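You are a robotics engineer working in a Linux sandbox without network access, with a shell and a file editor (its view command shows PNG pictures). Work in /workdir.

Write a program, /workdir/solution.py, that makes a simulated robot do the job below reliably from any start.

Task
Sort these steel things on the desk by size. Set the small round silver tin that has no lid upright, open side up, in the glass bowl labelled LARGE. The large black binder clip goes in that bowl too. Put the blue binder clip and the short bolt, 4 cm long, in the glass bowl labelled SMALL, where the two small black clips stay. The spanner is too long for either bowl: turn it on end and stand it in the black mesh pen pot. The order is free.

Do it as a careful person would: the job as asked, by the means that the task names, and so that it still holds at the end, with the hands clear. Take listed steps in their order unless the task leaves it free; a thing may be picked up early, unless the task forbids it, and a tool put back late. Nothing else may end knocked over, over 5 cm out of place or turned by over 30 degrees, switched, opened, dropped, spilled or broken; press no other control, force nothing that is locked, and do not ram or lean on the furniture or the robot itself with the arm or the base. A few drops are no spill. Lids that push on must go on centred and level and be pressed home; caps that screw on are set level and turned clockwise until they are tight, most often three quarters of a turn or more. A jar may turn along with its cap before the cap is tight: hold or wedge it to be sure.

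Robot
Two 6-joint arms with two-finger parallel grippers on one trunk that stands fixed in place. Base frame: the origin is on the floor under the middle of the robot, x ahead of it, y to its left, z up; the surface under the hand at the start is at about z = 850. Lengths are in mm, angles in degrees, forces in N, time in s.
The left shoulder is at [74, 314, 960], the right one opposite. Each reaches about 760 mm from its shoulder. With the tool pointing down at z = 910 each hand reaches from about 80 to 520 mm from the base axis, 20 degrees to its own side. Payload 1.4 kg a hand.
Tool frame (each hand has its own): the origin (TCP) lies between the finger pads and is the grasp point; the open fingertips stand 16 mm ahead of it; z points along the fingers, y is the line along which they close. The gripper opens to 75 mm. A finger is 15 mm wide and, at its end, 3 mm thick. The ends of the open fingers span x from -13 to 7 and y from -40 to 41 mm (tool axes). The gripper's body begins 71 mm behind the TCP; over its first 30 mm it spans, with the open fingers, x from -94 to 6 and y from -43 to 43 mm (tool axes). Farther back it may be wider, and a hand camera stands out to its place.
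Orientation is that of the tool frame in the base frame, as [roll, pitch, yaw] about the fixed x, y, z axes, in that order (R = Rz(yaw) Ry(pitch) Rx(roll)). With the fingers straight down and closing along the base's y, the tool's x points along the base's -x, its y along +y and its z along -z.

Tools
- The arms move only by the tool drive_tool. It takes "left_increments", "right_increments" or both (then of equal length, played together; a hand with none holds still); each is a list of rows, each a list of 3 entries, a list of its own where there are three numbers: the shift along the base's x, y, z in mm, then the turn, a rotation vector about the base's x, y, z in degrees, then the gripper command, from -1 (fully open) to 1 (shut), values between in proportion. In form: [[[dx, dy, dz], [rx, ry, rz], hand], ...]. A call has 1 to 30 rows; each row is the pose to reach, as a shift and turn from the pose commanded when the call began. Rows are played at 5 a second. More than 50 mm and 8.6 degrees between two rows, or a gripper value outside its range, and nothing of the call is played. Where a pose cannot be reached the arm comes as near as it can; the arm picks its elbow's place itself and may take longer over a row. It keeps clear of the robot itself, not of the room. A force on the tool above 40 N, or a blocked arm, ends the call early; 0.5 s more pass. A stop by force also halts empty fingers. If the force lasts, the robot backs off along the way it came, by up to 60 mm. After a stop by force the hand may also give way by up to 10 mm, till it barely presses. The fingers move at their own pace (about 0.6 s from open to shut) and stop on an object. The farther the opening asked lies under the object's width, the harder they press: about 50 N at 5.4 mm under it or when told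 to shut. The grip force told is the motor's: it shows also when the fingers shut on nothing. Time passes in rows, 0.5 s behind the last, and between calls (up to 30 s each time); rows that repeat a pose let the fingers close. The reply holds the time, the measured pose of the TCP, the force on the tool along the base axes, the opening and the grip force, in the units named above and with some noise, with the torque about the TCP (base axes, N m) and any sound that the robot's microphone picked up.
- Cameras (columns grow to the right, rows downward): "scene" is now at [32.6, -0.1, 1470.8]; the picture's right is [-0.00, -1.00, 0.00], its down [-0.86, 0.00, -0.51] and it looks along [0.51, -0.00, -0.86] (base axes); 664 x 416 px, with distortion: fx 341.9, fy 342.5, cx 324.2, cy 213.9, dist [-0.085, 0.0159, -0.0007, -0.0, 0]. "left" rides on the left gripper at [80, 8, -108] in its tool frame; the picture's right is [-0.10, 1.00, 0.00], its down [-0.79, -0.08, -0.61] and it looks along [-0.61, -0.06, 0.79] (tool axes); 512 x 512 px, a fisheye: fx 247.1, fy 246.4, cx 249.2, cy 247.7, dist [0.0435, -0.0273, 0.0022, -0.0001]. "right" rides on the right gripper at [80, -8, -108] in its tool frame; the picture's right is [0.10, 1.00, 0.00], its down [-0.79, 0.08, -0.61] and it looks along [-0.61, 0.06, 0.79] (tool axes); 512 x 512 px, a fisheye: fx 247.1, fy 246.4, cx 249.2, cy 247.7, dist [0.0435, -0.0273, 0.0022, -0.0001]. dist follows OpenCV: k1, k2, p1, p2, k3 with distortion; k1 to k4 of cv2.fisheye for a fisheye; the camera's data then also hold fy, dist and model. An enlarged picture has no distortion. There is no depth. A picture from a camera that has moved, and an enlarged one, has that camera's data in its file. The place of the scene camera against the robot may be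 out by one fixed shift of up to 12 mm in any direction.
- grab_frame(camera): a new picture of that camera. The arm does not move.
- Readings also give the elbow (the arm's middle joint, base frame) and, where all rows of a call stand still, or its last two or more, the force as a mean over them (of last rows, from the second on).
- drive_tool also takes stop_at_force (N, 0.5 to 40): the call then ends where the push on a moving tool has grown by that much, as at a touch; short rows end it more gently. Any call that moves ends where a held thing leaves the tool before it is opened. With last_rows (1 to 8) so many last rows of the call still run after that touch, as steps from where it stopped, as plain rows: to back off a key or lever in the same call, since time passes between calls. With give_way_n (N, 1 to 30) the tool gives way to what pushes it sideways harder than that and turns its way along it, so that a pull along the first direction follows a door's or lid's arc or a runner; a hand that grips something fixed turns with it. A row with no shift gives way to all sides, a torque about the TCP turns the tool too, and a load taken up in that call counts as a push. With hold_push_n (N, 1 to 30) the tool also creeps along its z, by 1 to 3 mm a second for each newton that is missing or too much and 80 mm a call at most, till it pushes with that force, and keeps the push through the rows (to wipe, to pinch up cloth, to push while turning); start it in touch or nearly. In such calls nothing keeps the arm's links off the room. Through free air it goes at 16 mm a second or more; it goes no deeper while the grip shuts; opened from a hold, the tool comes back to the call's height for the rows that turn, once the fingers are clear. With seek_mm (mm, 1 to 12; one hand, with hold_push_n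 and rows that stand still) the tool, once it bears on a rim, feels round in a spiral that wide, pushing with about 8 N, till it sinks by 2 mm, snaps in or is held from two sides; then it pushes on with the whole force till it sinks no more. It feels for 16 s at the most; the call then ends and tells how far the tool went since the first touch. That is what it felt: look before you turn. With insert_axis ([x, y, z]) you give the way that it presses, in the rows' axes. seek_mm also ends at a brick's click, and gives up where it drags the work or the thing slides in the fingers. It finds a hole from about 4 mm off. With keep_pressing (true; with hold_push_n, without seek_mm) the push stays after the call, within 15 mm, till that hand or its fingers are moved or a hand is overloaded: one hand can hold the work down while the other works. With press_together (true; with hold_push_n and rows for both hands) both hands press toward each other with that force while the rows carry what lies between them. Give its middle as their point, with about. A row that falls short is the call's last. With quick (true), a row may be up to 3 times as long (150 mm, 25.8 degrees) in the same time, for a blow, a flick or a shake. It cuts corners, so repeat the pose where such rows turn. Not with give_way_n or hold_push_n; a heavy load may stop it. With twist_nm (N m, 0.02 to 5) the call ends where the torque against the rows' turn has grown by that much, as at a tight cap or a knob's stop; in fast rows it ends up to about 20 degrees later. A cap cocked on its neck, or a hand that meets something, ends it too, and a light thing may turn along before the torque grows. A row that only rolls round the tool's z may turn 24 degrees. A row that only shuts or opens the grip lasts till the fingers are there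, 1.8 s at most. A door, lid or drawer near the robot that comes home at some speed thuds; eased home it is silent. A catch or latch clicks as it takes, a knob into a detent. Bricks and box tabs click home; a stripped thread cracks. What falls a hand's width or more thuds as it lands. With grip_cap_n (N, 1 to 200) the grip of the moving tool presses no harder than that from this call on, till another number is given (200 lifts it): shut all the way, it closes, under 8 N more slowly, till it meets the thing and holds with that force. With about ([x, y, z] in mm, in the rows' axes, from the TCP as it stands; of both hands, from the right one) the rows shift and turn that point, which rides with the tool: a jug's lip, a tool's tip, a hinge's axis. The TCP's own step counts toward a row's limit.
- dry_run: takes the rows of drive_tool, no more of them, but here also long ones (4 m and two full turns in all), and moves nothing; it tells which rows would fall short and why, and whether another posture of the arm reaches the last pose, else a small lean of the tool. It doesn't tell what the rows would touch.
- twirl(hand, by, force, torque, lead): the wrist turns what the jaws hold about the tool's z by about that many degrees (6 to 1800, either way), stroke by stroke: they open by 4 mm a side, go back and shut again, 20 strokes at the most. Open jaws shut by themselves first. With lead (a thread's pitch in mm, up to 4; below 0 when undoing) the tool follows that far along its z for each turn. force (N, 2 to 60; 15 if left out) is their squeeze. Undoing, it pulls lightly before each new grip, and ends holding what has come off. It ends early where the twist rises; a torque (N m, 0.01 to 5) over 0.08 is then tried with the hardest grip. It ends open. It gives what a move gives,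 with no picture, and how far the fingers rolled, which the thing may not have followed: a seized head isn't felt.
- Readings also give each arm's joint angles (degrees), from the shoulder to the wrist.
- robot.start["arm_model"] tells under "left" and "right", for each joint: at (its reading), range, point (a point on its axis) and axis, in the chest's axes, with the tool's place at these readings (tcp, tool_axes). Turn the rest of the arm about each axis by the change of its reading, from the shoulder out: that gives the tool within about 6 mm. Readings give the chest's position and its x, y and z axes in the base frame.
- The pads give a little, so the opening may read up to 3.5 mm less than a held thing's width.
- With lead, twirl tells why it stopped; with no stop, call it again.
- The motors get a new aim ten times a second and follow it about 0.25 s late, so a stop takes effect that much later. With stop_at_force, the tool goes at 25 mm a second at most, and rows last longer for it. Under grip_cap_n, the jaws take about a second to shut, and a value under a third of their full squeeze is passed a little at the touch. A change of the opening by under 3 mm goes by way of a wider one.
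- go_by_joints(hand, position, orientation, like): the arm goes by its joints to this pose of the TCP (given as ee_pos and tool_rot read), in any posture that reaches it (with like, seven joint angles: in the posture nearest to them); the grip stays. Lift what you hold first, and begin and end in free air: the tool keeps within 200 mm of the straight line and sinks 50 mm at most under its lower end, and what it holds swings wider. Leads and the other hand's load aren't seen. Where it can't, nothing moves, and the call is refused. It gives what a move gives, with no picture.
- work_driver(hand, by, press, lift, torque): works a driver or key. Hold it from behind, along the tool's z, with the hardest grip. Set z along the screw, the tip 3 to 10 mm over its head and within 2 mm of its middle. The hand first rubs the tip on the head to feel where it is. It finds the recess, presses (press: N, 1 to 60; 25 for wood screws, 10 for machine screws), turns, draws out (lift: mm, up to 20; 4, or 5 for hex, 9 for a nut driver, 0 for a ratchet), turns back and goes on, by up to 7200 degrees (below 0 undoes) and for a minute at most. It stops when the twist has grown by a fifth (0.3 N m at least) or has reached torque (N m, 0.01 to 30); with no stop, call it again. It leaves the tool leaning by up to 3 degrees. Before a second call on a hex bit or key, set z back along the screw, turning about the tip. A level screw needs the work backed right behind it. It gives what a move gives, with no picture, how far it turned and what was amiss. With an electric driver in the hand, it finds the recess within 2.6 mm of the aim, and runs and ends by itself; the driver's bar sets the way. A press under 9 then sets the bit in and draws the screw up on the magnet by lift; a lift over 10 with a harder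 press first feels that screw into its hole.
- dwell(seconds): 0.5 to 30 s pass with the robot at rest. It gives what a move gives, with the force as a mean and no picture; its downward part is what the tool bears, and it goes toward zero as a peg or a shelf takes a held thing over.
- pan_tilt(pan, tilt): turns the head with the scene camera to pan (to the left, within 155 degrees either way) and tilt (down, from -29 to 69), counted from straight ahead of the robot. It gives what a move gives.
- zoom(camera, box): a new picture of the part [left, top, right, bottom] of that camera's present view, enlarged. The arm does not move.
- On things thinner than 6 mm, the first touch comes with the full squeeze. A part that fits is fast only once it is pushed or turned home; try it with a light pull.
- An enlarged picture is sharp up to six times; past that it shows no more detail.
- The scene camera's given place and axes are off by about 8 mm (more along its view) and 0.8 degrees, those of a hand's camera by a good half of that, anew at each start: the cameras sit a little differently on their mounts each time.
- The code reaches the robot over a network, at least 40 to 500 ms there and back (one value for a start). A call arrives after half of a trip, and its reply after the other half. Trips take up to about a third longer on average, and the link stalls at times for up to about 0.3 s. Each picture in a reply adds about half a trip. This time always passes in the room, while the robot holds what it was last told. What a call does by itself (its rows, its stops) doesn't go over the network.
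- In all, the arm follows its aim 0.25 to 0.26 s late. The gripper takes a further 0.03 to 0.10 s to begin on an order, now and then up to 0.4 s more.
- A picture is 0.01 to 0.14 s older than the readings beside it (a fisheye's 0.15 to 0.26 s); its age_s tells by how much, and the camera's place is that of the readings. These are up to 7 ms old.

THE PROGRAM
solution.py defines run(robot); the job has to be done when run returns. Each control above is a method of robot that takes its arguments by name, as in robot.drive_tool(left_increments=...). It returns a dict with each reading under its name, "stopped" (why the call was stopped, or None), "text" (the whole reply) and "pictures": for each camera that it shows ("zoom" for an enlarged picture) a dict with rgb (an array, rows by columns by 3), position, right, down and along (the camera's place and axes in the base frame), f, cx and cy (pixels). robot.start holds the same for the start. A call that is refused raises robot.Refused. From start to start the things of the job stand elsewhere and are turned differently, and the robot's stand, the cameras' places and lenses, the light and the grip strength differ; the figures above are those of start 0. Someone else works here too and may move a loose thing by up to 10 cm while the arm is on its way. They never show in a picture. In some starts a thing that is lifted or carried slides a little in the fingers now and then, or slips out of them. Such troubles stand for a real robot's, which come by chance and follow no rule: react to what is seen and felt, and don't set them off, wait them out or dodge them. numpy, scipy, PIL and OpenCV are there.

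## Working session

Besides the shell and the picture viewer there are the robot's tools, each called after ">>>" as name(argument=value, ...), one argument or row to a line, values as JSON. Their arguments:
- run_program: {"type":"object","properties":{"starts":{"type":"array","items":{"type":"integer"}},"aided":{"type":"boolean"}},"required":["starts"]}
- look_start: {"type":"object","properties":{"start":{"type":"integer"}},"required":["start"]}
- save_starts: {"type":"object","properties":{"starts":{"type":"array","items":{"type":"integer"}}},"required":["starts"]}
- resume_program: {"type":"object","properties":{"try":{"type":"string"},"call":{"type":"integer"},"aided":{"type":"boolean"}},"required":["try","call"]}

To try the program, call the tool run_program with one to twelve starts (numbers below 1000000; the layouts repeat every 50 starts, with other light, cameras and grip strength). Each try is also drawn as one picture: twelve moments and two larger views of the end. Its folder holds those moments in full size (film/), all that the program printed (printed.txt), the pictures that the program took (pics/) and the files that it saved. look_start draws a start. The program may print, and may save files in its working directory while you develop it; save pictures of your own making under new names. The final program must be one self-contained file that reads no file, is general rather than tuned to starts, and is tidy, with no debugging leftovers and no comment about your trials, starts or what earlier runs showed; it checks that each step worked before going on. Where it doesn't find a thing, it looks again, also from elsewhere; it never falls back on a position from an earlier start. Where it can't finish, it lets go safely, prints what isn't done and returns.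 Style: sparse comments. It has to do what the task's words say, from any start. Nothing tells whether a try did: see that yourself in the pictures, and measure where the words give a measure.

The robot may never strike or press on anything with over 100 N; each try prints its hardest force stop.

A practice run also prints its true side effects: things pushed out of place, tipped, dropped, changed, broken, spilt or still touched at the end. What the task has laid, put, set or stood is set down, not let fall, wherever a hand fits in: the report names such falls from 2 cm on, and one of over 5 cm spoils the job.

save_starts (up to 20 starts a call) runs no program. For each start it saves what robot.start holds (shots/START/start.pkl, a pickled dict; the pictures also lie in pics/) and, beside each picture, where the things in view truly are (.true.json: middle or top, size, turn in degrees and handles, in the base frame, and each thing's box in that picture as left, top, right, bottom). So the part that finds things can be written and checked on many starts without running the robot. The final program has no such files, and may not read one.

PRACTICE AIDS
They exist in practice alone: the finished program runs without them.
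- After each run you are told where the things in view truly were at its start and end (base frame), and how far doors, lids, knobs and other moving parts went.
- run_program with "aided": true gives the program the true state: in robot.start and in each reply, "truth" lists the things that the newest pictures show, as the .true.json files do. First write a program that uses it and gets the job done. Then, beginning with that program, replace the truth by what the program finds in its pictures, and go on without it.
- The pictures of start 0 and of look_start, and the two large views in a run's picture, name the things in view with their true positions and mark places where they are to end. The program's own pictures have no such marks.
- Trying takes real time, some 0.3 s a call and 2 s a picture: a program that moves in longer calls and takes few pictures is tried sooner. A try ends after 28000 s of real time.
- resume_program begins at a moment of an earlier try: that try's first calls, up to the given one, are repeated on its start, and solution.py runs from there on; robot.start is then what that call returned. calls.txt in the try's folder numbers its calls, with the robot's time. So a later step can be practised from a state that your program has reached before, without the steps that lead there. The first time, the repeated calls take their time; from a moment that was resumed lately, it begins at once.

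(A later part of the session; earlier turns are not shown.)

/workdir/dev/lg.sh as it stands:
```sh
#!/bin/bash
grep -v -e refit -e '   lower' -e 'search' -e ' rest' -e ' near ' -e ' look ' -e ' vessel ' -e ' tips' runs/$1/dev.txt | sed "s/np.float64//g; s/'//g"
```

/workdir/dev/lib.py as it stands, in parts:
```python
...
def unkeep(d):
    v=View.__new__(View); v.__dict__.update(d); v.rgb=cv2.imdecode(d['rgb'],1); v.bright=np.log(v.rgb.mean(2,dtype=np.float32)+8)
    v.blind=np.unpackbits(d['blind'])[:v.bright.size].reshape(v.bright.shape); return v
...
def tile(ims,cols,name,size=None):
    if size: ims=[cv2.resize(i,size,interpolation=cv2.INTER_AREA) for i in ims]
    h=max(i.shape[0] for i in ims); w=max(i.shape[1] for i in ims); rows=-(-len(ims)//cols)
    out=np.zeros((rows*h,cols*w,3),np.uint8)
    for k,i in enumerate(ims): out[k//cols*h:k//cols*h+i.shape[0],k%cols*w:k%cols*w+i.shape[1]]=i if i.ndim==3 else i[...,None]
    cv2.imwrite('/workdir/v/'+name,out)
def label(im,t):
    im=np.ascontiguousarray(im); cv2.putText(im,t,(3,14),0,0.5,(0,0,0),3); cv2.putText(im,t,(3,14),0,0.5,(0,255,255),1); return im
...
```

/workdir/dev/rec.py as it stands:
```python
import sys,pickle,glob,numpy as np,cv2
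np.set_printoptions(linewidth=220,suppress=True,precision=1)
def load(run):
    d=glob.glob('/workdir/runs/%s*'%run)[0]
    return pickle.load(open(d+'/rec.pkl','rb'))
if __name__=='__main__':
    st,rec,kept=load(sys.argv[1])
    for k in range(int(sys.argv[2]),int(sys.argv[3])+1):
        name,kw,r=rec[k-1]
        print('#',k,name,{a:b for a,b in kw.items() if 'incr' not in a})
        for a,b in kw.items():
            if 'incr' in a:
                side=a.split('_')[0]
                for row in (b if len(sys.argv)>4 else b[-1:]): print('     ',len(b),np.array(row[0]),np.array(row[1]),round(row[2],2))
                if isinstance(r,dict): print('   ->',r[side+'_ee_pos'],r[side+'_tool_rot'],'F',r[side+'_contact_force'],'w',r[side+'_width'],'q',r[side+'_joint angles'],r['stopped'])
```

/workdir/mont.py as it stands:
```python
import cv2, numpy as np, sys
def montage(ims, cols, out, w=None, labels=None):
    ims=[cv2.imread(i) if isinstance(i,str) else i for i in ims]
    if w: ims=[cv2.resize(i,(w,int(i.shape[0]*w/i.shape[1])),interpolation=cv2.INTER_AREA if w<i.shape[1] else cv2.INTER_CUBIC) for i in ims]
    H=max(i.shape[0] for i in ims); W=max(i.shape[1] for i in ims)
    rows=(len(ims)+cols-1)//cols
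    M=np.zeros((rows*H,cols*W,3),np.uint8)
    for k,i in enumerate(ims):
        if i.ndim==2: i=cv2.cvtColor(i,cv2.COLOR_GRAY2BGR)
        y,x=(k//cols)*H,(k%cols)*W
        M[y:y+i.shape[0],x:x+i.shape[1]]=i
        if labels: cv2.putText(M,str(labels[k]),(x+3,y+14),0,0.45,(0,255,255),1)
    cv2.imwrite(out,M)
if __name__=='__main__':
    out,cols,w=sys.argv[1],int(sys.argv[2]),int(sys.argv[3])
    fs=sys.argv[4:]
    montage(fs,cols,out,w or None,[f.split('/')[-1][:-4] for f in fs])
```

>>> run_program(
  starts=[427,401,410,419,402,433,424,428],
)

```text
start 427: the program ran to its end; ended at 194 s after 135 calls; force stops 0; side effects: none; picture: runs/040_start427/film.png
truly, at the start (base frame, mm): silver disc tin middle [586.0, 334.0, 859.0], turned -163.0 degrees; LARGE bowl top [574.0, 77.0, 856.0], turned -90.0 degrees; large binder clip middle [469.0, 218.0, 857.0], turned -39.0 degrees; glass bowl middle [574.0, 77.0, 878.0], turned -90.0 degrees; glass bowl middle [581.0, -196.0, 878.0], turned -2.0 degrees; small bolt middle [503.0, -171.0, 856.0], turned 76.0 degrees; spanner middle [444.0, -13.0, 854.0], turned 96.0 degrees; pen pot middle [620.0, -48.0, 899.0], turned 118.0 degrees; large binder clip lever middle [487.0, 240.0, 857.0], turned to -0.0 degrees (shut 0.0, open 160.0); large binder clip jaw middle [470.0, 219.0, 860.0], turned to -0.0 degrees (shut 0.0, open 38.0); large binder clip lever middle [487.0, 240.0, 852.0], turned to -0.0 degrees (shut 0.0, open 160.0); small binder clip jaw middle [586.0, -197.0, 862.0], turned to -0.0 degrees (shut 0.0, open 38.0); blue binder clip jaw middle [618.0, -303.0, 856.0], turned to -0.0 degrees (shut 0.0, open 38.0); small binder clip jaw middle [595.0, -177.0, 867.0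], turned to -0.0 degrees (shut 0.0, open 38.0); pick-up magnet middle [690.0, 370.0, 872.0], turned -90.0 degrees; kitchen scale tare button middle [714.0, 445.0, 869.0], slid to -0.0 (shut 0.0, open 2.0)
truly, at the end (base frame, mm): silver disc tin middle [586.0, 334.0, 859.0], turned -163.0 degrees; LARGE bowl top [574.0, 77.0, 856.0], turned -90.0 degrees; large binder clip middle [469.0, 218.0, 857.0], turned -39.0 degrees; glass bowl middle [574.0, 77.0, 878.0], turned -90.0 degrees; glass bowl middle [581.0, -196.0, 878.0], turned -2.0 degrees; small bolt middle [503.0, -171.0, 856.0], turned 76.0 degrees; spanner middle [630.0, -33.0, 927.0], turned 61.0 degrees; pen pot middle [620.0, -48.0, 899.0], turned 118.0 degrees; large binder clip jaw middle [470.0, 219.0, 860.0], turned to -0.0 degrees (shut 0.0, open 38.0); blue binder clip jaw middle [618.0, -303.0, 856.0], turned to -0.0 degrees (shut 0.0, open 38.0); usb stick middle [700.0, -600.0, 854.0], turned -65.0 degrees; pick-up magnet middle [690.0, 370.0, 872.0], turned -90.0 degrees
truly, parts that move: large binder clip lever turns from 0 (shut) to 160 (open) degrees: -0 at the start, -0 to -0 on the way, -0 at the end; large binder clip jaw turns from 0 (shut) to 38 (open) degrees: -0 at the start, -0 to -0 on the way, -0 at the end; large binder clip lever turns from 0 (shut) to 160 (open) degrees: -0 at the start, -0 to -0 on the way, -0 at the end; small binder clip jaw turns from 0 (shut) to 38 (open) degrees: -0 at the start, -0 to -0 on the way, -0 at the end; blue binder clip jaw turns from 0 (shut) to 38 (open) degrees: -0 at the start, -0 to -0 on the way, -0 at the end; small binder clip jaw turns from 0 (shut) to 38 (open) degrees: -0 at the start, -0 to -0 on the way, -0 at the end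; kitchen scale tare button slides from 0 (shut) to 2 (open) mm: -0 at the start, -0 to -0 on the way, -0 at the end; blue binder clip lever turns from 0 (shut) to 160 (open) degrees: -0 at the start, -0 to -0 on the way, -0 at the end
squeeze 5

start 401: the program ran to its end; ended at 555 s after 336 calls; force stops 0; side effects: none; picture: runs/040_start401/film.png
truly, at the start (base frame, mm): silver disc tin middle [507.0, 287.0, 859.0], turned -125.0 degrees; LARGE bowl top [549.0, 126.0, 856.0], turned 74.0 degrees; large binder clip middle [454.0, 84.0, 857.0], turned 56.0 degrees; glass bowl middle [549.0, 126.0, 878.0], turned 74.0 degrees; blue binder clip middle [459.0, -289.0, 854.0], turned 103.0 degrees; glass bowl middle [540.0, -270.0, 878.0], turned 1.0 degrees; small bolt middle [507.0, -129.0, 856.0], turned 110.0 degrees; spanner middle [382.0, 20.0, 854.0], turned -110.0 degrees; pen pot middle [570.0, -10.0, 899.0], turned -80.0 degrees; blue binder clip lever middle [443.0, -293.0, 855.0], turned to -0.0 degrees (shut 0.0, open 160.0); blue binder clip lever middle [443.0, -293.0, 852.0], turned to -0.0 degrees (shut 0.0, open 160.0); blue binder clip jaw middle [459.0, -289.0, 856.0], turned to -0.0 degrees (shut 0.0, open 38.0); small binder clip jaw middle [553.0, -250.0, 867.0], turned to -0.0 degrees (shut 0.0, open 38.0); pick-up magnet middle [640.0, 420.0, 872.0], turned -90.0 degrees; kitchen scale tare button middle [664.0, 495.0, 869.0], slid to -0.0 (shut 0.0, open 2.0); foam screen wiper middle [680.0, -470.0, 865.0]
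truly, at the end (base frame, mm): silver disc tin middle [507.0, 287.0, 859.0], turned -125.0 degrees; LARGE bowl top [549.0, 126.0, 856.0], turned 74.0 degrees; glass bowl middle [549.0, 126.0, 878.0], turned 74.0 degrees; blue binder clip middle [459.0, -289.0, 854.0], turned 103.0 degrees; glass bowl middle [540.0, -270.0, 878.0], turned 1.0 degrees; small bolt middle [507.0, -129.0, 856.0], turned 110.0 degrees; spanner middle [587.0, -18.0, 927.0], turned -34.0 degrees; pen pot middle [570.0, -10.0, 899.0], turned -80.0 degrees; blue binder clip lever middle [443.0, -293.0, 855.0], turned to -0.0 degrees (shut 0.0, open 160.0); blue binder clip lever middle [443.0, -293.0, 852.0], turned to -0.0 degrees (shut 0.0, open 160.0); blue binder clip jaw middle [459.0, -289.0, 856.0], turned to -0.0 degrees (shut 0.0, open 38.0); pick-up magnet middle [640.0, 420.0, 872.0], turned -90.0 degrees; usb stick middle [650.0, -550.0, 854.0], turned -65.0 degrees; kitchen scale tare button middle [664.0, 495.0, 869.0], slid to -0.0 (shut 0.0, open 2.0); small binder clip jaw middle [553.0, -250.0, 867.0], turned to -0.0 degrees (shut 0.0, open 38.0); foam screen wiper middle [680.0, -470.0, 865.0]
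truly, parts that move: blue binder clip lever turns from 0 (shut) to 160 (open) degrees: -0 at the start, -0 to -0 on the way, -0 at the end; blue binder clip lever turns from 0 (shut) to 160 (open) degrees: -0 at the start, -0 to -0 on the way, -0 at the end; blue binder clip jaw turns from 0 (shut) to 38 (open) degrees: -0 at the start, -0 to -0 on the way, -0 at the end; small binder clip jaw turns from 0 (shut) to 38 (open) degrees: -0 at the start, -0 to -0 on the way, -0 at the end; kitchen scale tare button slides from 0 (shut) to 2 (open) mm: -0 at the start, -0 to -0 on the way, -0 at the end; large binder clip jaw turns from 0 (shut) to 38 (open) degrees: -0 at the start, -0 to -0 on the way, -0 at the end; small binder clip lever turns from 0 (shut) to 160 (open) degrees: -0 at the start, -0 to -0 on the way, -0 at the end; large binder clip lever turns from 0 (shut) to 160 (open) degrees: -0 at the start, -0 to -0 on the way, -0 at the end
squeeze 7
Looking again: the left arm stopped: stopped in row 6 (left hand): the held thing left the tool; the commanded pose is now the measured one.
Looking again: the spanner could not be pinned down.
Looking again: the spanner could not be pinned down.
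Looking again: the spanner could not be pinned down.
squeeze 30

start 410: the program ran to its end; ended at 191 s after 125 calls; force stops 0; side effects: none; picture: runs/040_start410/film.png
truly, at the start (base frame, mm): silver disc tin middle [471.0, 260.0, 859.0], turned 175.0 degrees; LARGE bowl top [621.0, 245.0, 856.0], turned 175.0 degrees; large binder clip middle [422.0, 36.0, 857.0], turned -165.0 degrees; glass bowl middle [621.0, 245.0, 878.0], turned 175.0 degrees; blue binder clip middle [445.0, -384.0, 854.0], turned -141.0 degrees; glass bowl middle [580.0, -247.0, 878.0], turned 97.0 degrees; small bolt middle [441.0, -292.0, 856.0], turned 106.0 degrees; spanner middle [460.0, -135.0, 854.0], turned 89.0 degrees; pen pot middle [539.0, 65.0, 899.0], turned 88.0 degrees; blue binder clip jaw middle [445.0, -385.0, 856.0], turned to -0.0 degrees (shut 0.0, open 38.0); large binder clip jaw middle [422.0, 35.0, 860.0], turned to -0.0 degrees (shut 0.0, open 38.0); large binder clip lever middle [429.0, 9.0, 857.0], turned to -0.0 degrees (shut 0.0, open 160.0); large binder clip lever middle [429.0, 9.0, 852.0], turned to -0.0 degrees (shut 0.0, open 160.0); pick-up magnet middle [690.0, 370.0, 872.0], turned -90.0 degrees; foam screen wiper middle [730.0, -520.0, 865.0]; usb stick middle [700.0, -600.0, 854.0], turned -65.0 degrees
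truly, at the end (base frame, mm): silver disc tin middle [471.0, 260.0, 859.0], turned 175.0 degrees; LARGE bowl top [621.0, 245.0, 856.0], turned 175.0 degrees; large binder clip middle [422.0, 36.0, 857.0], turned -165.0 degrees; glass bowl middle [621.0, 245.0, 878.0], turned 175.0 degrees; blue binder clip middle [445.0, -384.0, 854.0], turned -141.0 degrees; glass bowl middle [580.0, -247.0, 878.0], turned 97.0 degrees; small bolt middle [441.0, -292.0, 856.0], turned 106.0 degrees; spanner middle [517.0, 144.0, 940.0], turned -91.0 degrees; pen pot middle [514.0, 112.0, 899.0], turned 89.0 degrees; blue binder clip jaw middle [445.0, -385.0, 856.0], turned to -0.0 degrees (shut 0.0, open 38.0); blue binder clip lever middle [455.0, -398.0, 855.0], turned to -0.0 degrees (shut 0.0, open 160.0)
truly, parts that move: blue binder clip jaw turns from 0 (shut) to 38 (open) degrees: -0 at the start, -0 to -0 on the way, -0 at the end; large binder clip jaw turns from 0 (shut) to 38 (open) degrees: -0 at the start, -0 to -0 on the way, -0 at the end; large binder clip lever turns from 0 (shut) to 160 (open) degrees: -0 at the start, -0 to -0 on the way, -0 at the end; large binder clip lever turns from 0 (shut) to 160 (open) degrees: -0 at the start, -0 to -0 on the way, -0 at the end; blue binder clip lever turns from 0 (shut) to 160 (open) degrees: -0 at the start, -0 to -0 on the way, -0 at the end; blue binder clip lever turns from 0 (shut) to 160 (open) degrees: -0 at the start, -0 to -0 on the way, -0 at the end; small binder clip lever turns from 0 (shut) to 160 (open) degrees: -0 at the start, -0 to -0 on the way, -0 at the end; small binder clip lever turns from 0 (shut) to 160 (open) degrees: -0 at the start, -0 to -0 on the way, -0 at the end
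squeeze 9

start 419: the program ran to its end; ended at 213 s after 124 calls; force stops 0; side effects: none; picture: runs/040_start419/film.png
truly, at the start (base frame, mm): silver disc tin middle [329.0, 209.0, 859.0], turned -77.0 degrees; LARGE bowl top [543.0, 225.0, 856.0], turned 59.0 degrees; large binder clip middle [403.0, 237.0, 857.0], turned -75.0 degrees; glass bowl middle [543.0, 225.0, 878.0], turned 59.0 degrees; glass bowl middle [514.0, -254.0, 878.0], turned 96.0 degrees; small bolt middle [439.0, -131.0, 856.0], turned 148.0 degrees; spanner middle [340.0, -72.0, 854.0], turned 115.0 degrees; pen pot middle [494.0, -33.0, 899.0], turned 147.0 degrees; large binder clip jaw middle [404.0, 237.0, 860.0], turned to -0.0 degrees (shut 0.0, open 38.0); large binder clip lever middle [430.0, 244.0, 857.0], turned to -0.0 degrees (shut 0.0, open 160.0); large binder clip lever middle [430.0, 244.0, 852.0], turned to -0.0 degrees (shut 0.0, open 160.0); small binder clip jaw middle [514.0, -249.0, 862.0], turned to -0.0 degrees (shut 0.0, open 38.0); foam screen wiper middle [630.0, -520.0, 865.0]; usb stick middle [600.0, -600.0, 854.0], turned -65.0 degrees; kitchen scale middle [700.0, 500.0, 859.0], turned -90.0 degrees; tied cable bundle middle [757.0, -282.0, 861.0], turned -90.0 degrees
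truly, at the end (base frame, mm): silver disc tin middle [329.0, 209.0, 859.0], turned -77.0 degrees; LARGE bowl top [543.0, 225.0, 856.0], turned 59.0 degrees; large binder clip middle [403.0, 237.0, 857.0], turned -75.0 degrees; glass bowl middle [543.0, 225.0, 878.0], turned 59.0 degrees; glass bowl middle [514.0, -254.0, 878.0], turned 96.0 degrees; small bolt middle [439.0, -131.0, 856.0], turned 148.0 degrees; spanner middle [508.0, -24.0, 926.0], turned -144.0 degrees; pen pot middle [493.0, -33.0, 899.0], turned 147.0 degrees; blue binder clip jaw middle [489.0, -387.0, 856.0], turned to -0.0 degrees (shut 0.0, open 38.0); large binder clip jaw middle [404.0, 237.0, 860.0], turned to -0.0 degrees (shut 0.0, open 38.0); large binder clip lever middle [430.0, 244.0, 857.0], turned to -0.0 degrees (shut 0.0, open 160.0); large binder clip lever middle [430.0, 244.0, 852.0], turned to -0.0 degrees (shut 0.0, open 160.0); pick-up magnet middle [590.0, 370.0, 872.0], turned -90.0 degrees; kitchen scale tare button middle [614.0, 445.0, 869.0], slid to -0.0 (shut 0.0, open 2.0); usb stick middle [600.0, -600.0, 854.0], turned -65.0 degrees; foam screen wiper middle [630.0, -520.0, 865.0]
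truly, parts that move: large binder clip jaw turns from 0 (shut) to 38 (open) degrees: -0 at the start, -0 to -0 on the way, -0 at the end; large binder clip lever turns from 0 (shut) to 160 (open) degrees: -0 at the start, -0 to -0 on the way, -0 at the end; large binder clip lever turns from 0 (shut) to 160 (open) degrees: -0 at the start, -0 to -0 on the way, -0 at the end; small binder clip jaw turns from 0 (shut) to 38 (open) degrees: -0 at the start, -0 to -0 on the way, -0 at the end; cell tester spring contact slides from 0 (shut) to 1 (open) mm: -0 at the start, -0 to -0 on the way, -0 at the end; cell tester test button slides from 0 (shut) to 5 (open) mm: -0 at the start, -0 to -0 on the way, -0 at the end; blue binder clip jaw turns from 0 (shut) to 38 (open) degrees: -0 at the start, -0 to -0 on the way, -0 at the end; kitchen scale tare button slides from 0 (shut) to 2 (open) mm: -0 at the start, -0 to -0 on the way, -0 at the end
squeeze 12

start 402: the program ran to its end; ended at 301 s after 161 calls; force stops 0; side effects: none; picture: runs/040_start402/film.png
truly, at the start (base frame, mm): silver disc tin middle [428.0, 299.0, 859.0], turned -14.0 degrees; LARGE bowl top [613.0, 110.0, 856.0], turned 6.0 degrees; large binder clip middle [560.0, 236.0, 857.0], turned -79.0 degrees; glass bowl middle [613.0, 110.0, 878.0], turned 6.0 degrees; blue binder clip middle [420.0, -159.0, 854.0], turned -34.0 degrees; glass bowl middle [530.0, -229.0, 878.0], turned 76.0 degrees; small bolt middle [431.0, -260.0, 856.0], turned -173.0 degrees; spanner middle [486.0, 3.0, 854.0], turned 114.0 degrees; pen pot middle [613.0, -45.0, 899.0], turned 12.0 degrees; blue binder clip jaw middle [420.0, -159.0, 856.0], turned to -0.0 degrees (shut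 0.0, open 38.0); small binder clip jaw middle [532.0, -224.0, 862.0], turned to -0.0 degrees (shut 0.0, open 38.0); blue binder clip lever middle [430.0, -145.0, 855.0], turned to -0.0 degrees (shut 0.0, open 160.0); blue binder clip lever middle [429.0, -145.0, 852.0], turned to -0.0 degrees (shut 0.0, open 160.0); large binder clip jaw middle [561.0, 236.0, 860.0], turned to -0.0 degrees (shut 0.0, open 38.0); large binder clip lever middle [588.0, 241.0, 857.0], turned to -0.0 degrees (shut 0.0, open 160.0); large binder clip lever middle [587.0, 241.0, 852.0], turned to -0.0 degrees (shut 0.0, open 160.0)
truly, at the end (base frame, mm): silver disc tin middle [428.0, 299.0, 859.0], turned -14.0 degrees; LARGE bowl top [613.0, 110.0, 856.0], turned 6.0 degrees; large binder clip middle [560.0, 236.0, 857.0], turned -79.0 degrees; glass bowl middle [613.0, 110.0, 878.0], turned 6.0 degrees; glass bowl middle [530.0, -229.0, 878.0], turned 76.0 degrees; small bolt middle [431.0, -260.0, 856.0], turned -173.0 degrees; spanner middle [617.0, -61.0, 926.0], turned 111.0 degrees; pen pot middle [613.0, -45.0, 899.0], turned 12.0 degrees; small binder clip jaw middle [532.0, -224.0, 862.0], turned to -0.0 degrees (shut 0.0, open 38.0); blue binder clip jaw middle [420.0, -159.0, 856.0], turned to -0.0 degrees (shut 0.0, open 38.0); large binder clip jaw middle [561.0, 236.0, 860.0], turned to -0.0 degrees (shut 0.0, open 38.0)
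truly, parts that move: blue binder clip jaw turns from 0 (shut) to 38 (open) degrees: -0 at the start, -0 to -0 on the way, -0 at the end; small binder clip jaw turns from 0 (shut) to 38 (open) degrees: -0 at the start, -0 to -0 on the way, -0 at the end; blue binder clip lever turns from 0 (shut) to 160 (open) degrees: -0 at the start, -0 to -0 on the way, -0 at the end; blue binder clip lever turns from 0 (shut) to 160 (open) degrees: -0 at the start, -0 to -0 on the way, -0 at the end; large binder clip jaw turns from 0 (shut) to 38 (open) degrees: -0 at the start, -0 to -0 on the way, -0 at the end; large binder clip lever turns from 0 (shut) to 160 (open) degrees: -0 at the start, -0 to -0 on the way, -0 at the end; large binder clip lever turns from 0 (shut) to 160 (open) degrees: -0 at the start, -0 to -0 on the way, -0 at the end; large binder clip lever turns from 0 (shut) to 160 (open) degrees: -0 at the start, -0 to -0 on the way, -0 at the end
Looking again: the spanner is not where it was.
squeeze 9

start 433: the program ran to its end; ended at 302 s after 201 calls; force stops 0; side effects: none; picture: runs/040_start433/film.png
truly, at the start (base frame, mm): silver disc tin middle [548.0, 400.0, 859.0], turned -59.0 degrees; LARGE bowl top [584.0, 232.0, 856.0], turned 106.0 degrees; large binder clip middle [528.0, 333.0, 857.0], turned 26.0 degrees; glass bowl middle [584.0, 232.0, 878.0], turned 106.0 degrees; blue binder clip middle [416.0, -238.0, 854.0], turned -116.0 degrees; glass bowl middle [612.0, -125.0, 878.0], turned -178.0 degrees; small bolt middle [461.0, -145.0, 856.0], turned -65.0 degrees; spanner middle [484.0, 7.0, 854.0], turned -90.0 degrees; pen pot middle [633.0, 48.0, 899.0], turned 88.0 degrees; blue binder clip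 jaw middle [416.0, -239.0, 856.0], turned to -0.0 degrees (shut 0.0, open 38.0); large binder clip jaw middle [527.0, 334.0, 860.0], turned to -0.0 degrees (shut 0.0, open 38.0); foam screen wiper middle [730.0, -420.0, 865.0]; usb stick middle [700.0, -500.0, 854.0], turned -65.0 degrees; pick-up magnet middle [690.0, 470.0, 872.0], turned -90.0 degrees
truly, at the end (base frame, mm): silver disc tin middle [548.0, 400.0, 859.0], turned -59.0 degrees; LARGE bowl top [584.0, 232.0, 856.0], turned 106.0 degrees; large binder clip middle [528.0, 333.0, 857.0], turned 26.0 degrees; glass bowl middle [584.0, 232.0, 878.0], turned 106.0 degrees; blue binder clip middle [416.0, -238.0, 854.0], turned -116.0 degrees; glass bowl middle [612.0, -125.0, 878.0], turned -178.0 degrees; small bolt middle [461.0, -145.0, 856.0], turned -65.0 degrees; spanner middle [624.0, 33.0, 927.0], turned 52.0 degrees; pen pot middle [633.0, 48.0, 899.0], turned 88.0 degrees; large binder clip lever middle [515.0, 358.0, 857.0], turned to -0.0 degrees (shut 0.0, open 160.0); large binder clip jaw middle [527.0, 334.0, 860.0], turned to -0.0 degrees (shut 0.0, open 38.0); blue binder clip jaw middle [416.0, -239.0, 856.0], turned to -0.0 degrees (shut 0.0, open 38.0); blue binder clip lever middle [432.0, -246.0, 855.0], turned to -0.0 degrees (shut 0.0, open 160.0); blue binder clip lever middle [431.0, -246.0, 852.0], turned to -0.0 degrees (shut 0.0, open 160.0); pick-up magnet middle [690.0, 470.0, 872.0], turned -90.0 degrees
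truly, parts that move: blue binder clip jaw turns from 0 (shut) to 38 (open) degrees: -0 at the start, -0 to -0 on the way, -0 at the end; large binder clip jaw turns from 0 (shut) to 38 (open) degrees: -0 at the start, -0 to -0 on the way, -0 at the end; large binder clip lever turns from 0 (shut) to 160 (open) degrees: -0 at the start, -0 to -0 on the way, -0 at the end; blue binder clip lever turns from 0 (shut) to 160 (open) degrees: -0 at the start, -0 to -0 on the way, -0 at the end; blue binder clip lever turns from 0 (shut) to 160 (open) degrees: -0 at the start, -0 to -0 on the way, -0 at the end; large binder clip lever turns from 0 (shut) to 160 (open) degrees: -0 at the start, -0 to -0 on the way, -0 at the end; large binder clip lever turns from 0 (shut) to 160 (open) degrees: -0 at the start, -0 to -0 on the way, -0 at the end; kitchen scale tare button slides from 0 (shut) to 2 (open) mm: -0 at the start, -0 to -0 on the way, -0 at the end
squeeze 9
Looking again: no way to set the spanner down was found.
squeeze 30

start 424: the program ran to its end; ended at 236 s after 129 calls; force stops 0; side effects: none; picture: runs/040_start424/film.png
truly, at the start (base frame, mm): silver disc tin middle [555.0, 229.0, 859.0], turned -19.0 degrees; LARGE bowl top [609.0, 106.0, 856.0], turned 93.0 degrees; large binder clip middle [495.0, 94.0, 857.0], turned 75.0 degrees; glass bowl middle [609.0, 106.0, 878.0], turned 93.0 degrees; blue binder clip middle [485.0, -285.0, 854.0], turned -124.0 degrees; glass bowl middle [606.0, -227.0, 878.0], turned 93.0 degrees; small bolt middle [502.0, -224.0, 856.0], turned -38.0 degrees; spanner middle [495.0, -44.0, 854.0], turned -110.0 degrees; pen pot middle [621.0, -80.0, 899.0], turned -88.0 degrees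; blue binder clip jaw middle [485.0, -285.0, 856.0], turned to -0.0 degrees (shut 0.0, open 38.0); blue binder clip lever middle [499.0, -295.0, 855.0], turned to -0.0 degrees (shut 0.0, open 160.0); large binder clip lever middle [468.0, 101.0, 857.0], turned to -0.0 degrees (shut 0.0, open 160.0); large binder clip lever middle [468.0, 101.0, 852.0], turned to -0.0 degrees (shut 0.0, open 160.0); large binder clip jaw middle [494.0, 94.0, 860.0], turned to -0.0 degrees (shut 0.0, open 38.0); pick-up magnet middle [740.0, 320.0, 872.0], turned -90.0 degrees; kitchen scale tare button middle [764.0, 395.0, 869.0], slid to -0.0 (shut 0.0, open 2.0)
truly, at the end (base frame, mm): silver disc tin middle [555.0, 229.0, 859.0], turned -19.0 degrees; LARGE bowl top [609.0, 106.0, 856.0], turned 93.0 degrees; large binder clip middle [495.0, 94.0, 857.0], turned 75.0 degrees; glass bowl middle [609.0, 106.0, 878.0], turned 93.0 degrees; blue binder clip middle [485.0, -285.0, 854.0], turned -124.0 degrees; glass bowl middle [606.0, -227.0, 878.0], turned 93.0 degrees; small bolt middle [502.0, -224.0, 856.0], turned -38.0 degrees; spanner middle [631.0, -67.0, 926.0], turned -126.0 degrees; pen pot middle [620.0, -81.0, 899.0], turned -88.0 degrees; blue binder clip jaw middle [485.0, -285.0, 856.0], turned to -0.0 degrees (shut 0.0, open 38.0); blue binder clip lever middle [499.0, -295.0, 855.0], turned to -0.0 degrees (shut 0.0, open 160.0); blue binder clip lever middle [499.0, -295.0, 852.0], turned to -0.0 degrees (shut 0.0, open 160.0)
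truly, parts that move: blue binder clip jaw turns from 0 (shut) to 38 (open) degrees: -0 at the start, -0 to -0 on the way, -0 at the end; blue binder clip lever turns from 0 (shut) to 160 (open) degrees: -0 at the start, -0 to -0 on the way, -0 at the end; large binder clip lever turns from 0 (shut) to 160 (open) degrees: -0 at the start, -0 to -0 on the way, -0 at the end; large binder clip lever turns from 0 (shut) to 160 (open) degrees: -0 at the start, -0 to -0 on the way, -0 at the end; large binder clip jaw turns from 0 (shut) to 38 (open) degrees: -0 at the start, -0 to -0 on the way, -0 at the end; kitchen scale tare button slides from 0 (shut) to 2 (open) mm: -0 at the start, -0 to -0 on the way, -0 at the end; blue binder clip lever turns from 0 (shut) to 160 (open) degrees: -0 at the start, -0 to -0 on the way, -0 at the end; blue binder clip lever turns from 0 (shut) to 160 (open) degrees: -0 at the start, -0 to -0 on the way, -0 at the end
squeeze 12

start 428: the program ran to its end; ended at 269 s after 179 calls; force stops 0; side effects: none; picture: runs/040_start428/film.png
truly, at the start (base frame, mm): silver disc tin middle [419.0, 329.0, 859.0], turned 11.0 degrees; LARGE bowl top [555.0, 288.0, 856.0], turned 48.0 degrees; large binder clip middle [474.0, 101.0, 857.0], turned 89.0 degrees; glass bowl middle [555.0, 288.0, 878.0], turned 48.0 degrees; blue binder clip middle [427.0, -275.0, 854.0], turned 153.0 degrees; glass bowl middle [532.0, -103.0, 878.0], turned -156.0 degrees; small bolt middle [548.0, -230.0, 856.0], turned 155.0 degrees; spanner middle [400.0, 121.0, 854.0], turned 96.0 degrees; pen pot middle [574.0, 121.0, 899.0], turned 82.0 degrees; blue binder clip lever middle [420.0, -290.0, 855.0], turned to -0.0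 degrees (shut 0.0, open 160.0); blue binder clip lever middle [420.0, -290.0, 852.0], turned to -0.0 degrees (shut 0.0, open 160.0); blue binder clip jaw middle [427.0, -275.0, 856.0], turned to -0.0 degrees (shut 0.0, open 38.0); small binder clip jaw middle [528.0, -127.0, 867.0], turned to -0.0 degrees (shut 0.0, open 38.0); foam screen wiper middle [680.0, -470.0, 865.0]; usb stick middle [650.0, -550.0, 854.0], turned -65.0 degrees; pick-up magnet middle [640.0, 420.0, 872.0], turned -90.0 degrees
truly, at the end (base frame, mm): silver disc tin middle [419.0, 329.0, 859.0], turned 11.0 degrees; LARGE bowl top [555.0, 288.0, 856.0], turned 48.0 degrees; glass bowl middle [555.0, 288.0, 878.0], turned 48.0 degrees; blue binder clip middle [427.0, -275.0, 854.0], turned 153.0 degrees; glass bowl middle [532.0, -103.0, 878.0], turned -156.0 degrees; small bolt middle [548.0, -230.0, 856.0], turned 155.0 degrees; spanner middle [585.0, 107.0, 926.0], turned 124.0 degrees; pen pot middle [574.0, 121.0, 899.0], turned 82.0 degrees; blue binder clip lever middle [420.0, -290.0, 855.0], turned to -0.0 degrees (shut 0.0, open 160.0); blue binder clip lever middle [420.0, -290.0, 852.0], turned to -0.0 degrees (shut 0.0, open 160.0); blue binder clip jaw middle [427.0, -275.0, 856.0], turned to -0.0 degrees (shut 0.0, open 38.0); pick-up magnet middle [640.0, 420.0, 872.0], turned -90.0 degrees; usb stick middle [650.0, -550.0, 854.0], turned -65.0 degrees; foam screen wiper middle [680.0, -470.0, 865.0]
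truly, parts that move: blue binder clip lever turns from 0 (shut) to 160 (open) degrees: -0 at the start, -0 to -0 on the way, -0 at the end; blue binder clip lever turns from 0 (shut) to 160 (open) degrees: -0 at the start, -0 to -0 on the way, -0 at the end; blue binder clip jaw turns from 0 (shut) to 38 (open) degrees: -0 at the start, -0 to -0 on the way, -0 at the end; small binder clip jaw turns from 0 (shut) to 38 (open) degrees: -0 at the start, -0 to -0 on the way, -0 at the end; large binder clip lever turns from 0 (shut) to 160 (open) degrees: -0 at the start, -0 to -0 on the way, -0 at the end; kitchen scale tare button slides from 0 (shut) to 2 (open) mm: -0 at the start, -0 to -0 on the way, -0 at the end; large binder clip jaw turns from 0 (shut) to 38 (open) degrees: -0 at the start, -0 to -0 on the way, -0 at the end; large binder clip lever turns from 0 (shut) to 160 (open) degrees: -0 at the start, -0 to -0 on the way, -0 at the end
Looking again: the spanner could not be pinned down.
squeeze 9
```

```bash
cd /workdir; for s in 427 401 410 419 402 433 424 428; do echo "== $s"; bash dev/lg.sh 040_start$s | grep -v -e survey -e inspect -e ' rim ' | cut -c1-150; done
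```

```text
== 427
#62    empty 0.0030970825
#63  pick spanner right c0 ypr(97 8 -0) o41 -> c7 ypr(30 87 0) o45 gap20
#72    seen [1. 0.] -0.8 0.7 1.0
#87    down 2.1 [1.3 0.3 2.1] [ 0.3 -0.4  0.1]
#87 !! squeeze 5
#88    width 15.0
#98    swing -26 0.74 -0.25 49
#108    swing -2 0.76 0.73 66
#130    set c0 ypr(60 67 0) o45 gap21 1.3 [2.9 0.5 1.3] [ 0.6 -1.3  0.2] 15.0
#135    sign spanner 0.66103727
#135  cpu 28 clock 193.8
== 401
#65    empty 0.009835041
#66  pick spanner left c1 ypr(-110 16 0) o33 -> c11 ypr(-20 95 2) o45 gap19
#75    seen [ -6. -13.] 1.2 0.61 0.94
#75  pick spanner left c5 ypr(-109 16 -5) o41 -> c24 ypr(-20 95 2) o45 gap12
#84    seen [0.5 0.5] -0.4 0.62 0.91
#100    down 2.0 [ 0.4 -0.5  2. ] [-0.6 -0.5  0.1]
#100 !! squeeze 7
#101    width 14.5
#102 !! Looking again: the left arm stopped: stopped in row 6 (left hand): the held thing left the tool; the commanded pose is now the measured one.
#117    empty 0.0024766943
#118  pick spanner left c1 ypr(-110 -0 0) o41 -> c11 ypr(-20 79 2) o45 gap20
#127    seen [ -6.5 -10. ] 2.3 0.54 0.96
#127  pick spanner left c3 ypr(72 8 0) o33 -> c11 ypr(-20 87 2) o45 gap19
#138    seen [3.5 6.5] -2.7 0.53 0.97
#138  pick spanner left c0 ypr(-111 8 0) o33 -> c11 ypr(-20 87 2) o45 gap19
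#148    seen [-3. -7.] 2.7 0.59 0.95
#148 !! Looking again: the spanner could not be pinned down.
#163    empty 0.0038818978
#164  pick spanner left c1 ypr(-110 -0 0) o41 -> c11 ypr(-20 79 2) o45 gap20
#173    seen [ -6.5 -11.5] 2.3 0.53 0.96
#173  pick spanner left c3 ypr(72 8 0) o33 -> c11 ypr(-20 87 2) o45 gap19
#184    seen [4. 8.] -2.7 0.53 0.98
#184  pick spanner left c0 ypr(-111 8 0) o33 -> c11 ypr(-20 87 2) o45 gap19
#194    seen [-3. -7.] 2.3 0.59 0.95
#194 !! Looking again: the spanner could not be pinned down.
#209    empty 0.0024316553
#210  pick spanner left c1 ypr(-110 -0 0) o41 -> c11 ypr(-20 79 2) o45 gap20
#219    seen [ -6.5 -10.5] 2.3 0.53 0.96
#219  pick spanner left c3 ypr(72 8 0) o33 -> c11 ypr(-20 87 2) o45 gap19
#230    seen [4.5 9. ] -3.1 0.52 0.98
#230  pick spanner left c1 ypr(-111 -0 0) o33 -> c11 ypr(-20 79 2) o45 gap20
#240    seen [ -4.5 -10.5] 2.0 0.53 0.95
#240 !! Looking again: the spanner could not be pinned down.
#255    empty 0.0026959043
#256  pick spanner left c1 ypr(-110 -0 0) o41 -> c11 ypr(-20 79 2) o45 gap20
#265    seen [ -6.5 -11.5] 2.3 0.54 0.96
#265  pick spanner left c3 ypr(72 8 0) o33 -> c11 ypr(-20 87 2) o45 gap19
#276    seen [3.5 7. ] -2.7 0.53 0.97
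#276  pick spanner left c0 ypr(-111 8 0) o33 -> c11 ypr(-20 87 2) o45 gap19
#286    seen [-2.5 -5.5] 2.3 0.58 0.96
#299    down 1.0 [0.3 0.2 1. ] [-0.4 -0.4  0.1]
#299 !! squeeze 30
#300    width 14.1
#311    swing 0 -9 -9 0
#329    set c11 ypr(-20 87 2) o45 gap19 -7.2 [ 0.7  1.  -7.2] [0.  0.2 0.1] 14.1
#336    sign spanner 0.6136069
#336  cpu 101 clock 554.4
== 410
#68    empty 0.2420949
#69  pick spanner right c0 ypr(-92 8 0) o41 -> c0 ypr(90 93 0) o45 gap25
#78    seen [1.  1.5] -0.4 0.65 0.91
#88    down 0.5 [ 1.5 -0.1  0.5] [-0.1 -0.3 -0. ]
#88 !! squeeze 9
#89    width 12.5
#100    swing -2 0.54 0.51 63
#118    set c0 ypr(90 93 0) o45 gap25 -3.4 [ 0.2  0.5 -3.4] [ 0.5 -0.8 -0.1] 12.5
#125    sign spanner 0.55534446
#125  cpu 27 clock 190.9
== 419
#65    empty 0.001109346
#66  pick spanner right c0 ypr(-64 8 0) o41 -> c8 ypr(30 87 0) o45 gap24
#75    seen [-2.  -0.5] -0.4 0.73 0.96
#88    down 2.2 [ 0.3 -0.2  2.2] [ 0.1 -0.2  0.1]
#88 !! squeeze 12
#89    width 12.3
#100    swing 0 0.35 0.35 42
#117    set c8 ypr(30 87 0) o45 gap24 1.0 [0.5 1.1 1. ] [ 0.6 -0.6  0. ] 12.3
#124    sign spanner 0.6603025
#124  cpu 26 clock 212.2
== 402
#63    empty 0.0027634902
#64  pick spanner right c4 ypr(-67 8 5) o41 -> c3 ypr(40 87 2) o45 gap24
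#73    seen [17.  5.] -13.6 0.01 1.0
#73 !! Looking again: the spanner is not where it was.
#88    empty 0.0027703012
#89  pick spanner left c6 ypr(-66 16 5) o33 -> c14 ypr(-50 95 2) o45 gap12
#98    seen [1. 3.] -0.4 0.71 0.98
#115    down 0.1 [0.2 0.3 0.1] [-0.1 -0.3  0.1]
#115 !! squeeze 9
#116    width 12.3
#127    swing -8 0.82 0.17 53
#135    swing 2 0.8 0.69 55
#154    set c2 ypr(-50 87 2) o45 gap23 -0.7 [ 0.3 -0.2 -0.7] [-0.2 -0.3  0. ] 12.3
#161    sign spanner 0.564844
#161  cpu 39 clock 300.4
== 433
#63    empty 0.003057993
#64  pick spanner left c2 ypr(-90 24 0) o41 -> c16 ypr(90 -66 -11) o45 gap15
#73    seen [ 0.5 -0.5] -1.1 0.47 1.0
#83    down 1.7 [ 1.9 -1.8  1.7] [-0.3 -0.5 -0. ]
#83 !! squeeze 9
#84    width 12.2
#95    swing -56 0.79 0.15 64
#122 !! Looking again: no way to set the spanner down was found.
#136    empty 0.016692244
#137  pick spanner left c8 ypr(83 -10 0) o41 -> c0 ypr(-50 75 1) o45 gap25
#146    seen [ 1.  -1.5] 0.4 0.69 1.0
#161    down -0.9 [ 0.3 -0.2 -0.9] [-0.1 -0.3 -0.1]
#161 !! squeeze 30
#162    width 12.2
#174    swing -4 0.82 0.6 63
#194    set c0 ypr(-50 75 1) o45 gap25 3.2 [ 0.4 -0.9  3.2] [-0.1 -0.5 -0.1] 11.9
#201    sign spanner 0.5571335
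#201  cpu 43 clock 301.4
== 424
#66    empty 0.0045636785
#67  pick spanner right c5 ypr(71 16 -5) o41 -> c12 ypr(50 95 -2) o45 gap12
#76    seen [-0.5  0.5] -0.8 0.65 0.98
#93    down 3.0 [-0.2  0.8  3. ] [ 0.4 -0.6  0.1]
#93 !! squeeze 12
#94    width 12.4
#104    swing 0 0.82 0.82 58
#122    set c12 ypr(50 95 -2) o45 gap12 1.1 [0.  0.7 1.1] [ 0.2 -0.5  0.1] 12.4
#129    sign spanner 0.67765343
#129  cpu 30 clock 235.3
== 428
#64    empty 0.0031416328
#65  pick spanner left c0 ypr(-84 8 0) o41 -> c0 ypr(-50 93 1) o45 gap25
#74    seen [ -6.  -18.5] -6.6 0.26 0.97
#74  pick spanner left c0 ypr(-90 8 0) o41 -> c0 ypr(-50 93 1) o45 gap25
#83    seen [  1.5 -18.5] 0.0 0.3 1.0
#83  pick spanner left c0 ypr(-90 8 0) o41 -> c0 ypr(-50 93 1) o45 gap19
#92    seen [ -0.5 -18.5] 1.9 0.36 1.0
#92 !! Looking again: the spanner could not be pinned down.
#107    empty 0.0026153806
#108  pick spanner left c0 ypr(-85 8 -0) o41 -> c0 ypr(-40 93 -1) o45 gap25
#117    seen [1.  0.5] 0.0 0.65 0.99
#131    down 2.3 [-0.5 -0.8  2.3] [-0.1  0.  -0. ]
#131 !! squeeze 9
#132    width 12.4
#143    swing -10 0.84 -0.15 50
#151    swing 0 0.66 0.66 57
#172    set c0 ypr(-40 83 -1) o45 gap25 -4.4 [ 0.9  0.7 -4.4] [-0.2 -0.9  0.1] 12.5
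#179    sign spanner 0.6595748
#179  cpu 49 clock 268.8
```

```bash
cd /workdir; grep -v -e refit -e '   lower' -e search -e vessel runs/040_start401/dev.txt | sed -n '1,60p' | cut -c1-140; cat > dev/sw7.py <<'E'
from lib import *
from rec import load
ims=[]
for run in sys.argv[1:]:
    st,rec,kept=load(run)
    ks=[k for k in kept if k[0] in('pot','emptypot')][-4:-2]
    now,bef=(unkeep(k[2]) for k in ks)
    ims+=[label(now.rgb[...,::-1].copy(),run),bef.rgb[...,::-1].copy()]
    ims.append(np.uint8(np.clip(np.abs(np.log(now.rgb+20.)-np.log(bef.rgb+20.)).max(2)*900,0,255)))
tile(ims,3,'a.png')
E
python3 dev/sw7.py 040_start401 040_start419 040_start410
```

```text
#14  survey {'left': [548.0, 141.0], 'right': [542.0, -255.0], 'pot': [567.0, 5.0]} {'spanner': ([388.0, 48.0], 70, 0.47)}
#17    look left 0.86 [ 4.3 18.9 10.8] [0.2 2.1 0.7]
#17          rest [0. 0. 0.] [0. 0. 0.]
#20    look left 0.75 [-0.6  4.2 -3. ] [-0.2 -0.5 -0. ]
#20          rest [ 0.1 -0.1 -0.2] [ 0.  -0.  -0.2]
#24    look left 0.87 [-2.4 -1.6 -1.4] [ 0.  -0.5 -0.3]
#24          rest [-0.3 -0.4  0.1] [-0.1 -0.2  0. ]
#27    look left 0.77 [-1.6 -0.2  0.8] [-0.2 -0.   0. ]
#27          rest [-0.6 -0.3  0.3] [-0.3 -0.2  0.2]
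#30    look left 0.87 [ 0.6  2.  -0.1] [-0.  -0.5  0.1]
#30          rest [-0.1  0.1  0. ] [-0.1  0.1  0. ]
#30    tips [[0.4, 1.0], [-0.0, 1.3]]
#33    look left 0.73 [-2.1  1.  -1.5] [-0.6 -0.2  0.3]
#33          rest [-0.2  0.3 -0.1] [-0.1  0.2 -0.1]
#33    rim left [-0.1 -0.7] 0.81 1.0
#33    inspect left 0.11 0.0
#37    look right 0.88 [ 4.4 23.6  4.7] [ 1.6 -1.1 -2. ]
#37          rest [0. 0. 0.] [0. 0. 0.]
#40    look right 0.9 [-2.2  2.5 -3.6] [ 0.3 -0.2  0.6]
#40          rest [-0.2  0.1 -0.1] [-0.1  0.  -0.1]
#45    look right 0.83 [4.1 1.8 3.3] [-0.   0.1 -0.2]
#45          rest [ 0.1  0.  -0. ] [ 0.1  0.  -0. ]
#50    look right 0.88 [-1.1  1.4  0.2] [0.4 0.  0.3]
#50          rest [-0.6  0.3  0.1] [-0.4  0.2 -0. ]
#54    look right 0.9 [ 3.4 -2.5  2.8] [ 0.1 -0.5  0.1]
#54          rest [0.2 0.  0. ] [ 0.1  0.  -0. ]
#54    tips [[-1.9, 6.8], [-1.1, 5.3]]
#57    look right 0.89 [-0.7 -0.3  0.1] [ 0.2 -0.2  0.1]
#57          rest [-0.3  0.1  0.3] [-0.1  0.1  0.2]
#57    rim right [-0.5 -0.1] 1.0 1.0
#57    inspect right 0.18 434.75
#65    empty 0.009835041
#66  survey {'left': [548.0, 141.0], 'right': [542.0, -255.0], 'pot': [567.0, 5.0]} {'spanner': ([388.0, 48.0], 70, 0.47)}
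#66  pick spanner left c1 ypr(-110 16 0) o33 -> c11 ypr(-20 95 2) o45 gap19
#71    look left 0.76 [ 2.1 -2.7 -0.6] [0.7 0.2 0.2]
#71          rest [ 0.4 -0.9 -1.4] [ 0.5 -0.4 -0.9]
#75    look left 0.66 [-1.1  0.2 -0.2] [-0.1 -0.  -0. ]
#75          rest [-0.2 -0.3 -0.8] [ 0.  -0.1 -0.4]
#75    seen [ -6. -13.] 1.2 0.61 0.94
#75  pick spanner left c5 ypr(-109 16 -5) o41 -> c24 ypr(-20 95 2) o45 gap12
#80    look left 0.78 [-0.3 -2.1  0.3] [ 0.4 -0.1  0.1]
#80          rest [-0.1 -1.  -0.7] [ 0.  -0.5 -0.4]
#84    look left 0.63 [ 0.1 -0.1 -0.7] [-0.2  0.2 -0.1]
#84          rest [-0.2 -0.6 -0.5] [-0.  -0.2 -0.2]
#84    seen [0.5 0.5] -0.4 0.62 0.91
#100    down 2.0 [ 0.4 -0.5  2. ] [-0.6 -0.5  0.1]
#100 !! squeeze 7
#101    width 14.5
#102 !! Looking again: the left arm stopped: stopped in row 6 (left hand): the held thing left the tool; the commanded pose is now the measu
#117    empty 0.0024766943
#118  survey {'left': [548.0, 141.0], 'right': [542.0, -255.0], 'pot': [567.0, 5.0]} {'spanner': ([388.0, 48.0], 70, 0.49)}
#118  pick spanner left c1 ypr(-110 -0 0) o41 -> c11 ypr(-20 79 2) o45 gap20
#123    look left 0.86 [-0.8 -1.4  0.1] [ 0.2 -0.1 -0. ]
#123          rest [-0.5 -0.7 -0.3] [-0.3 -0.5 -0.1]
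#127    look left 0.81 [-0.5  0.1 -0.2] [ 0.1 -0.  -0.1]
#127          rest [-0.5 -0.3 -0.4] [-0.4 -0.1 -0.1]
#127    seen [ -6.5 -10. ] 2.3 0.54 0.96
#127  pick spanner left c3 ypr(72 8 0) o33 -> c11 ypr(-20 87 2) o45 gap19
#134    look left 0.89 [-0.4 -0.8  0.1] [ 0.3 -0.  -0.1]
#134          rest [-0.1 -0.3  0.2] [-0.1 -0.2  0.2]
```

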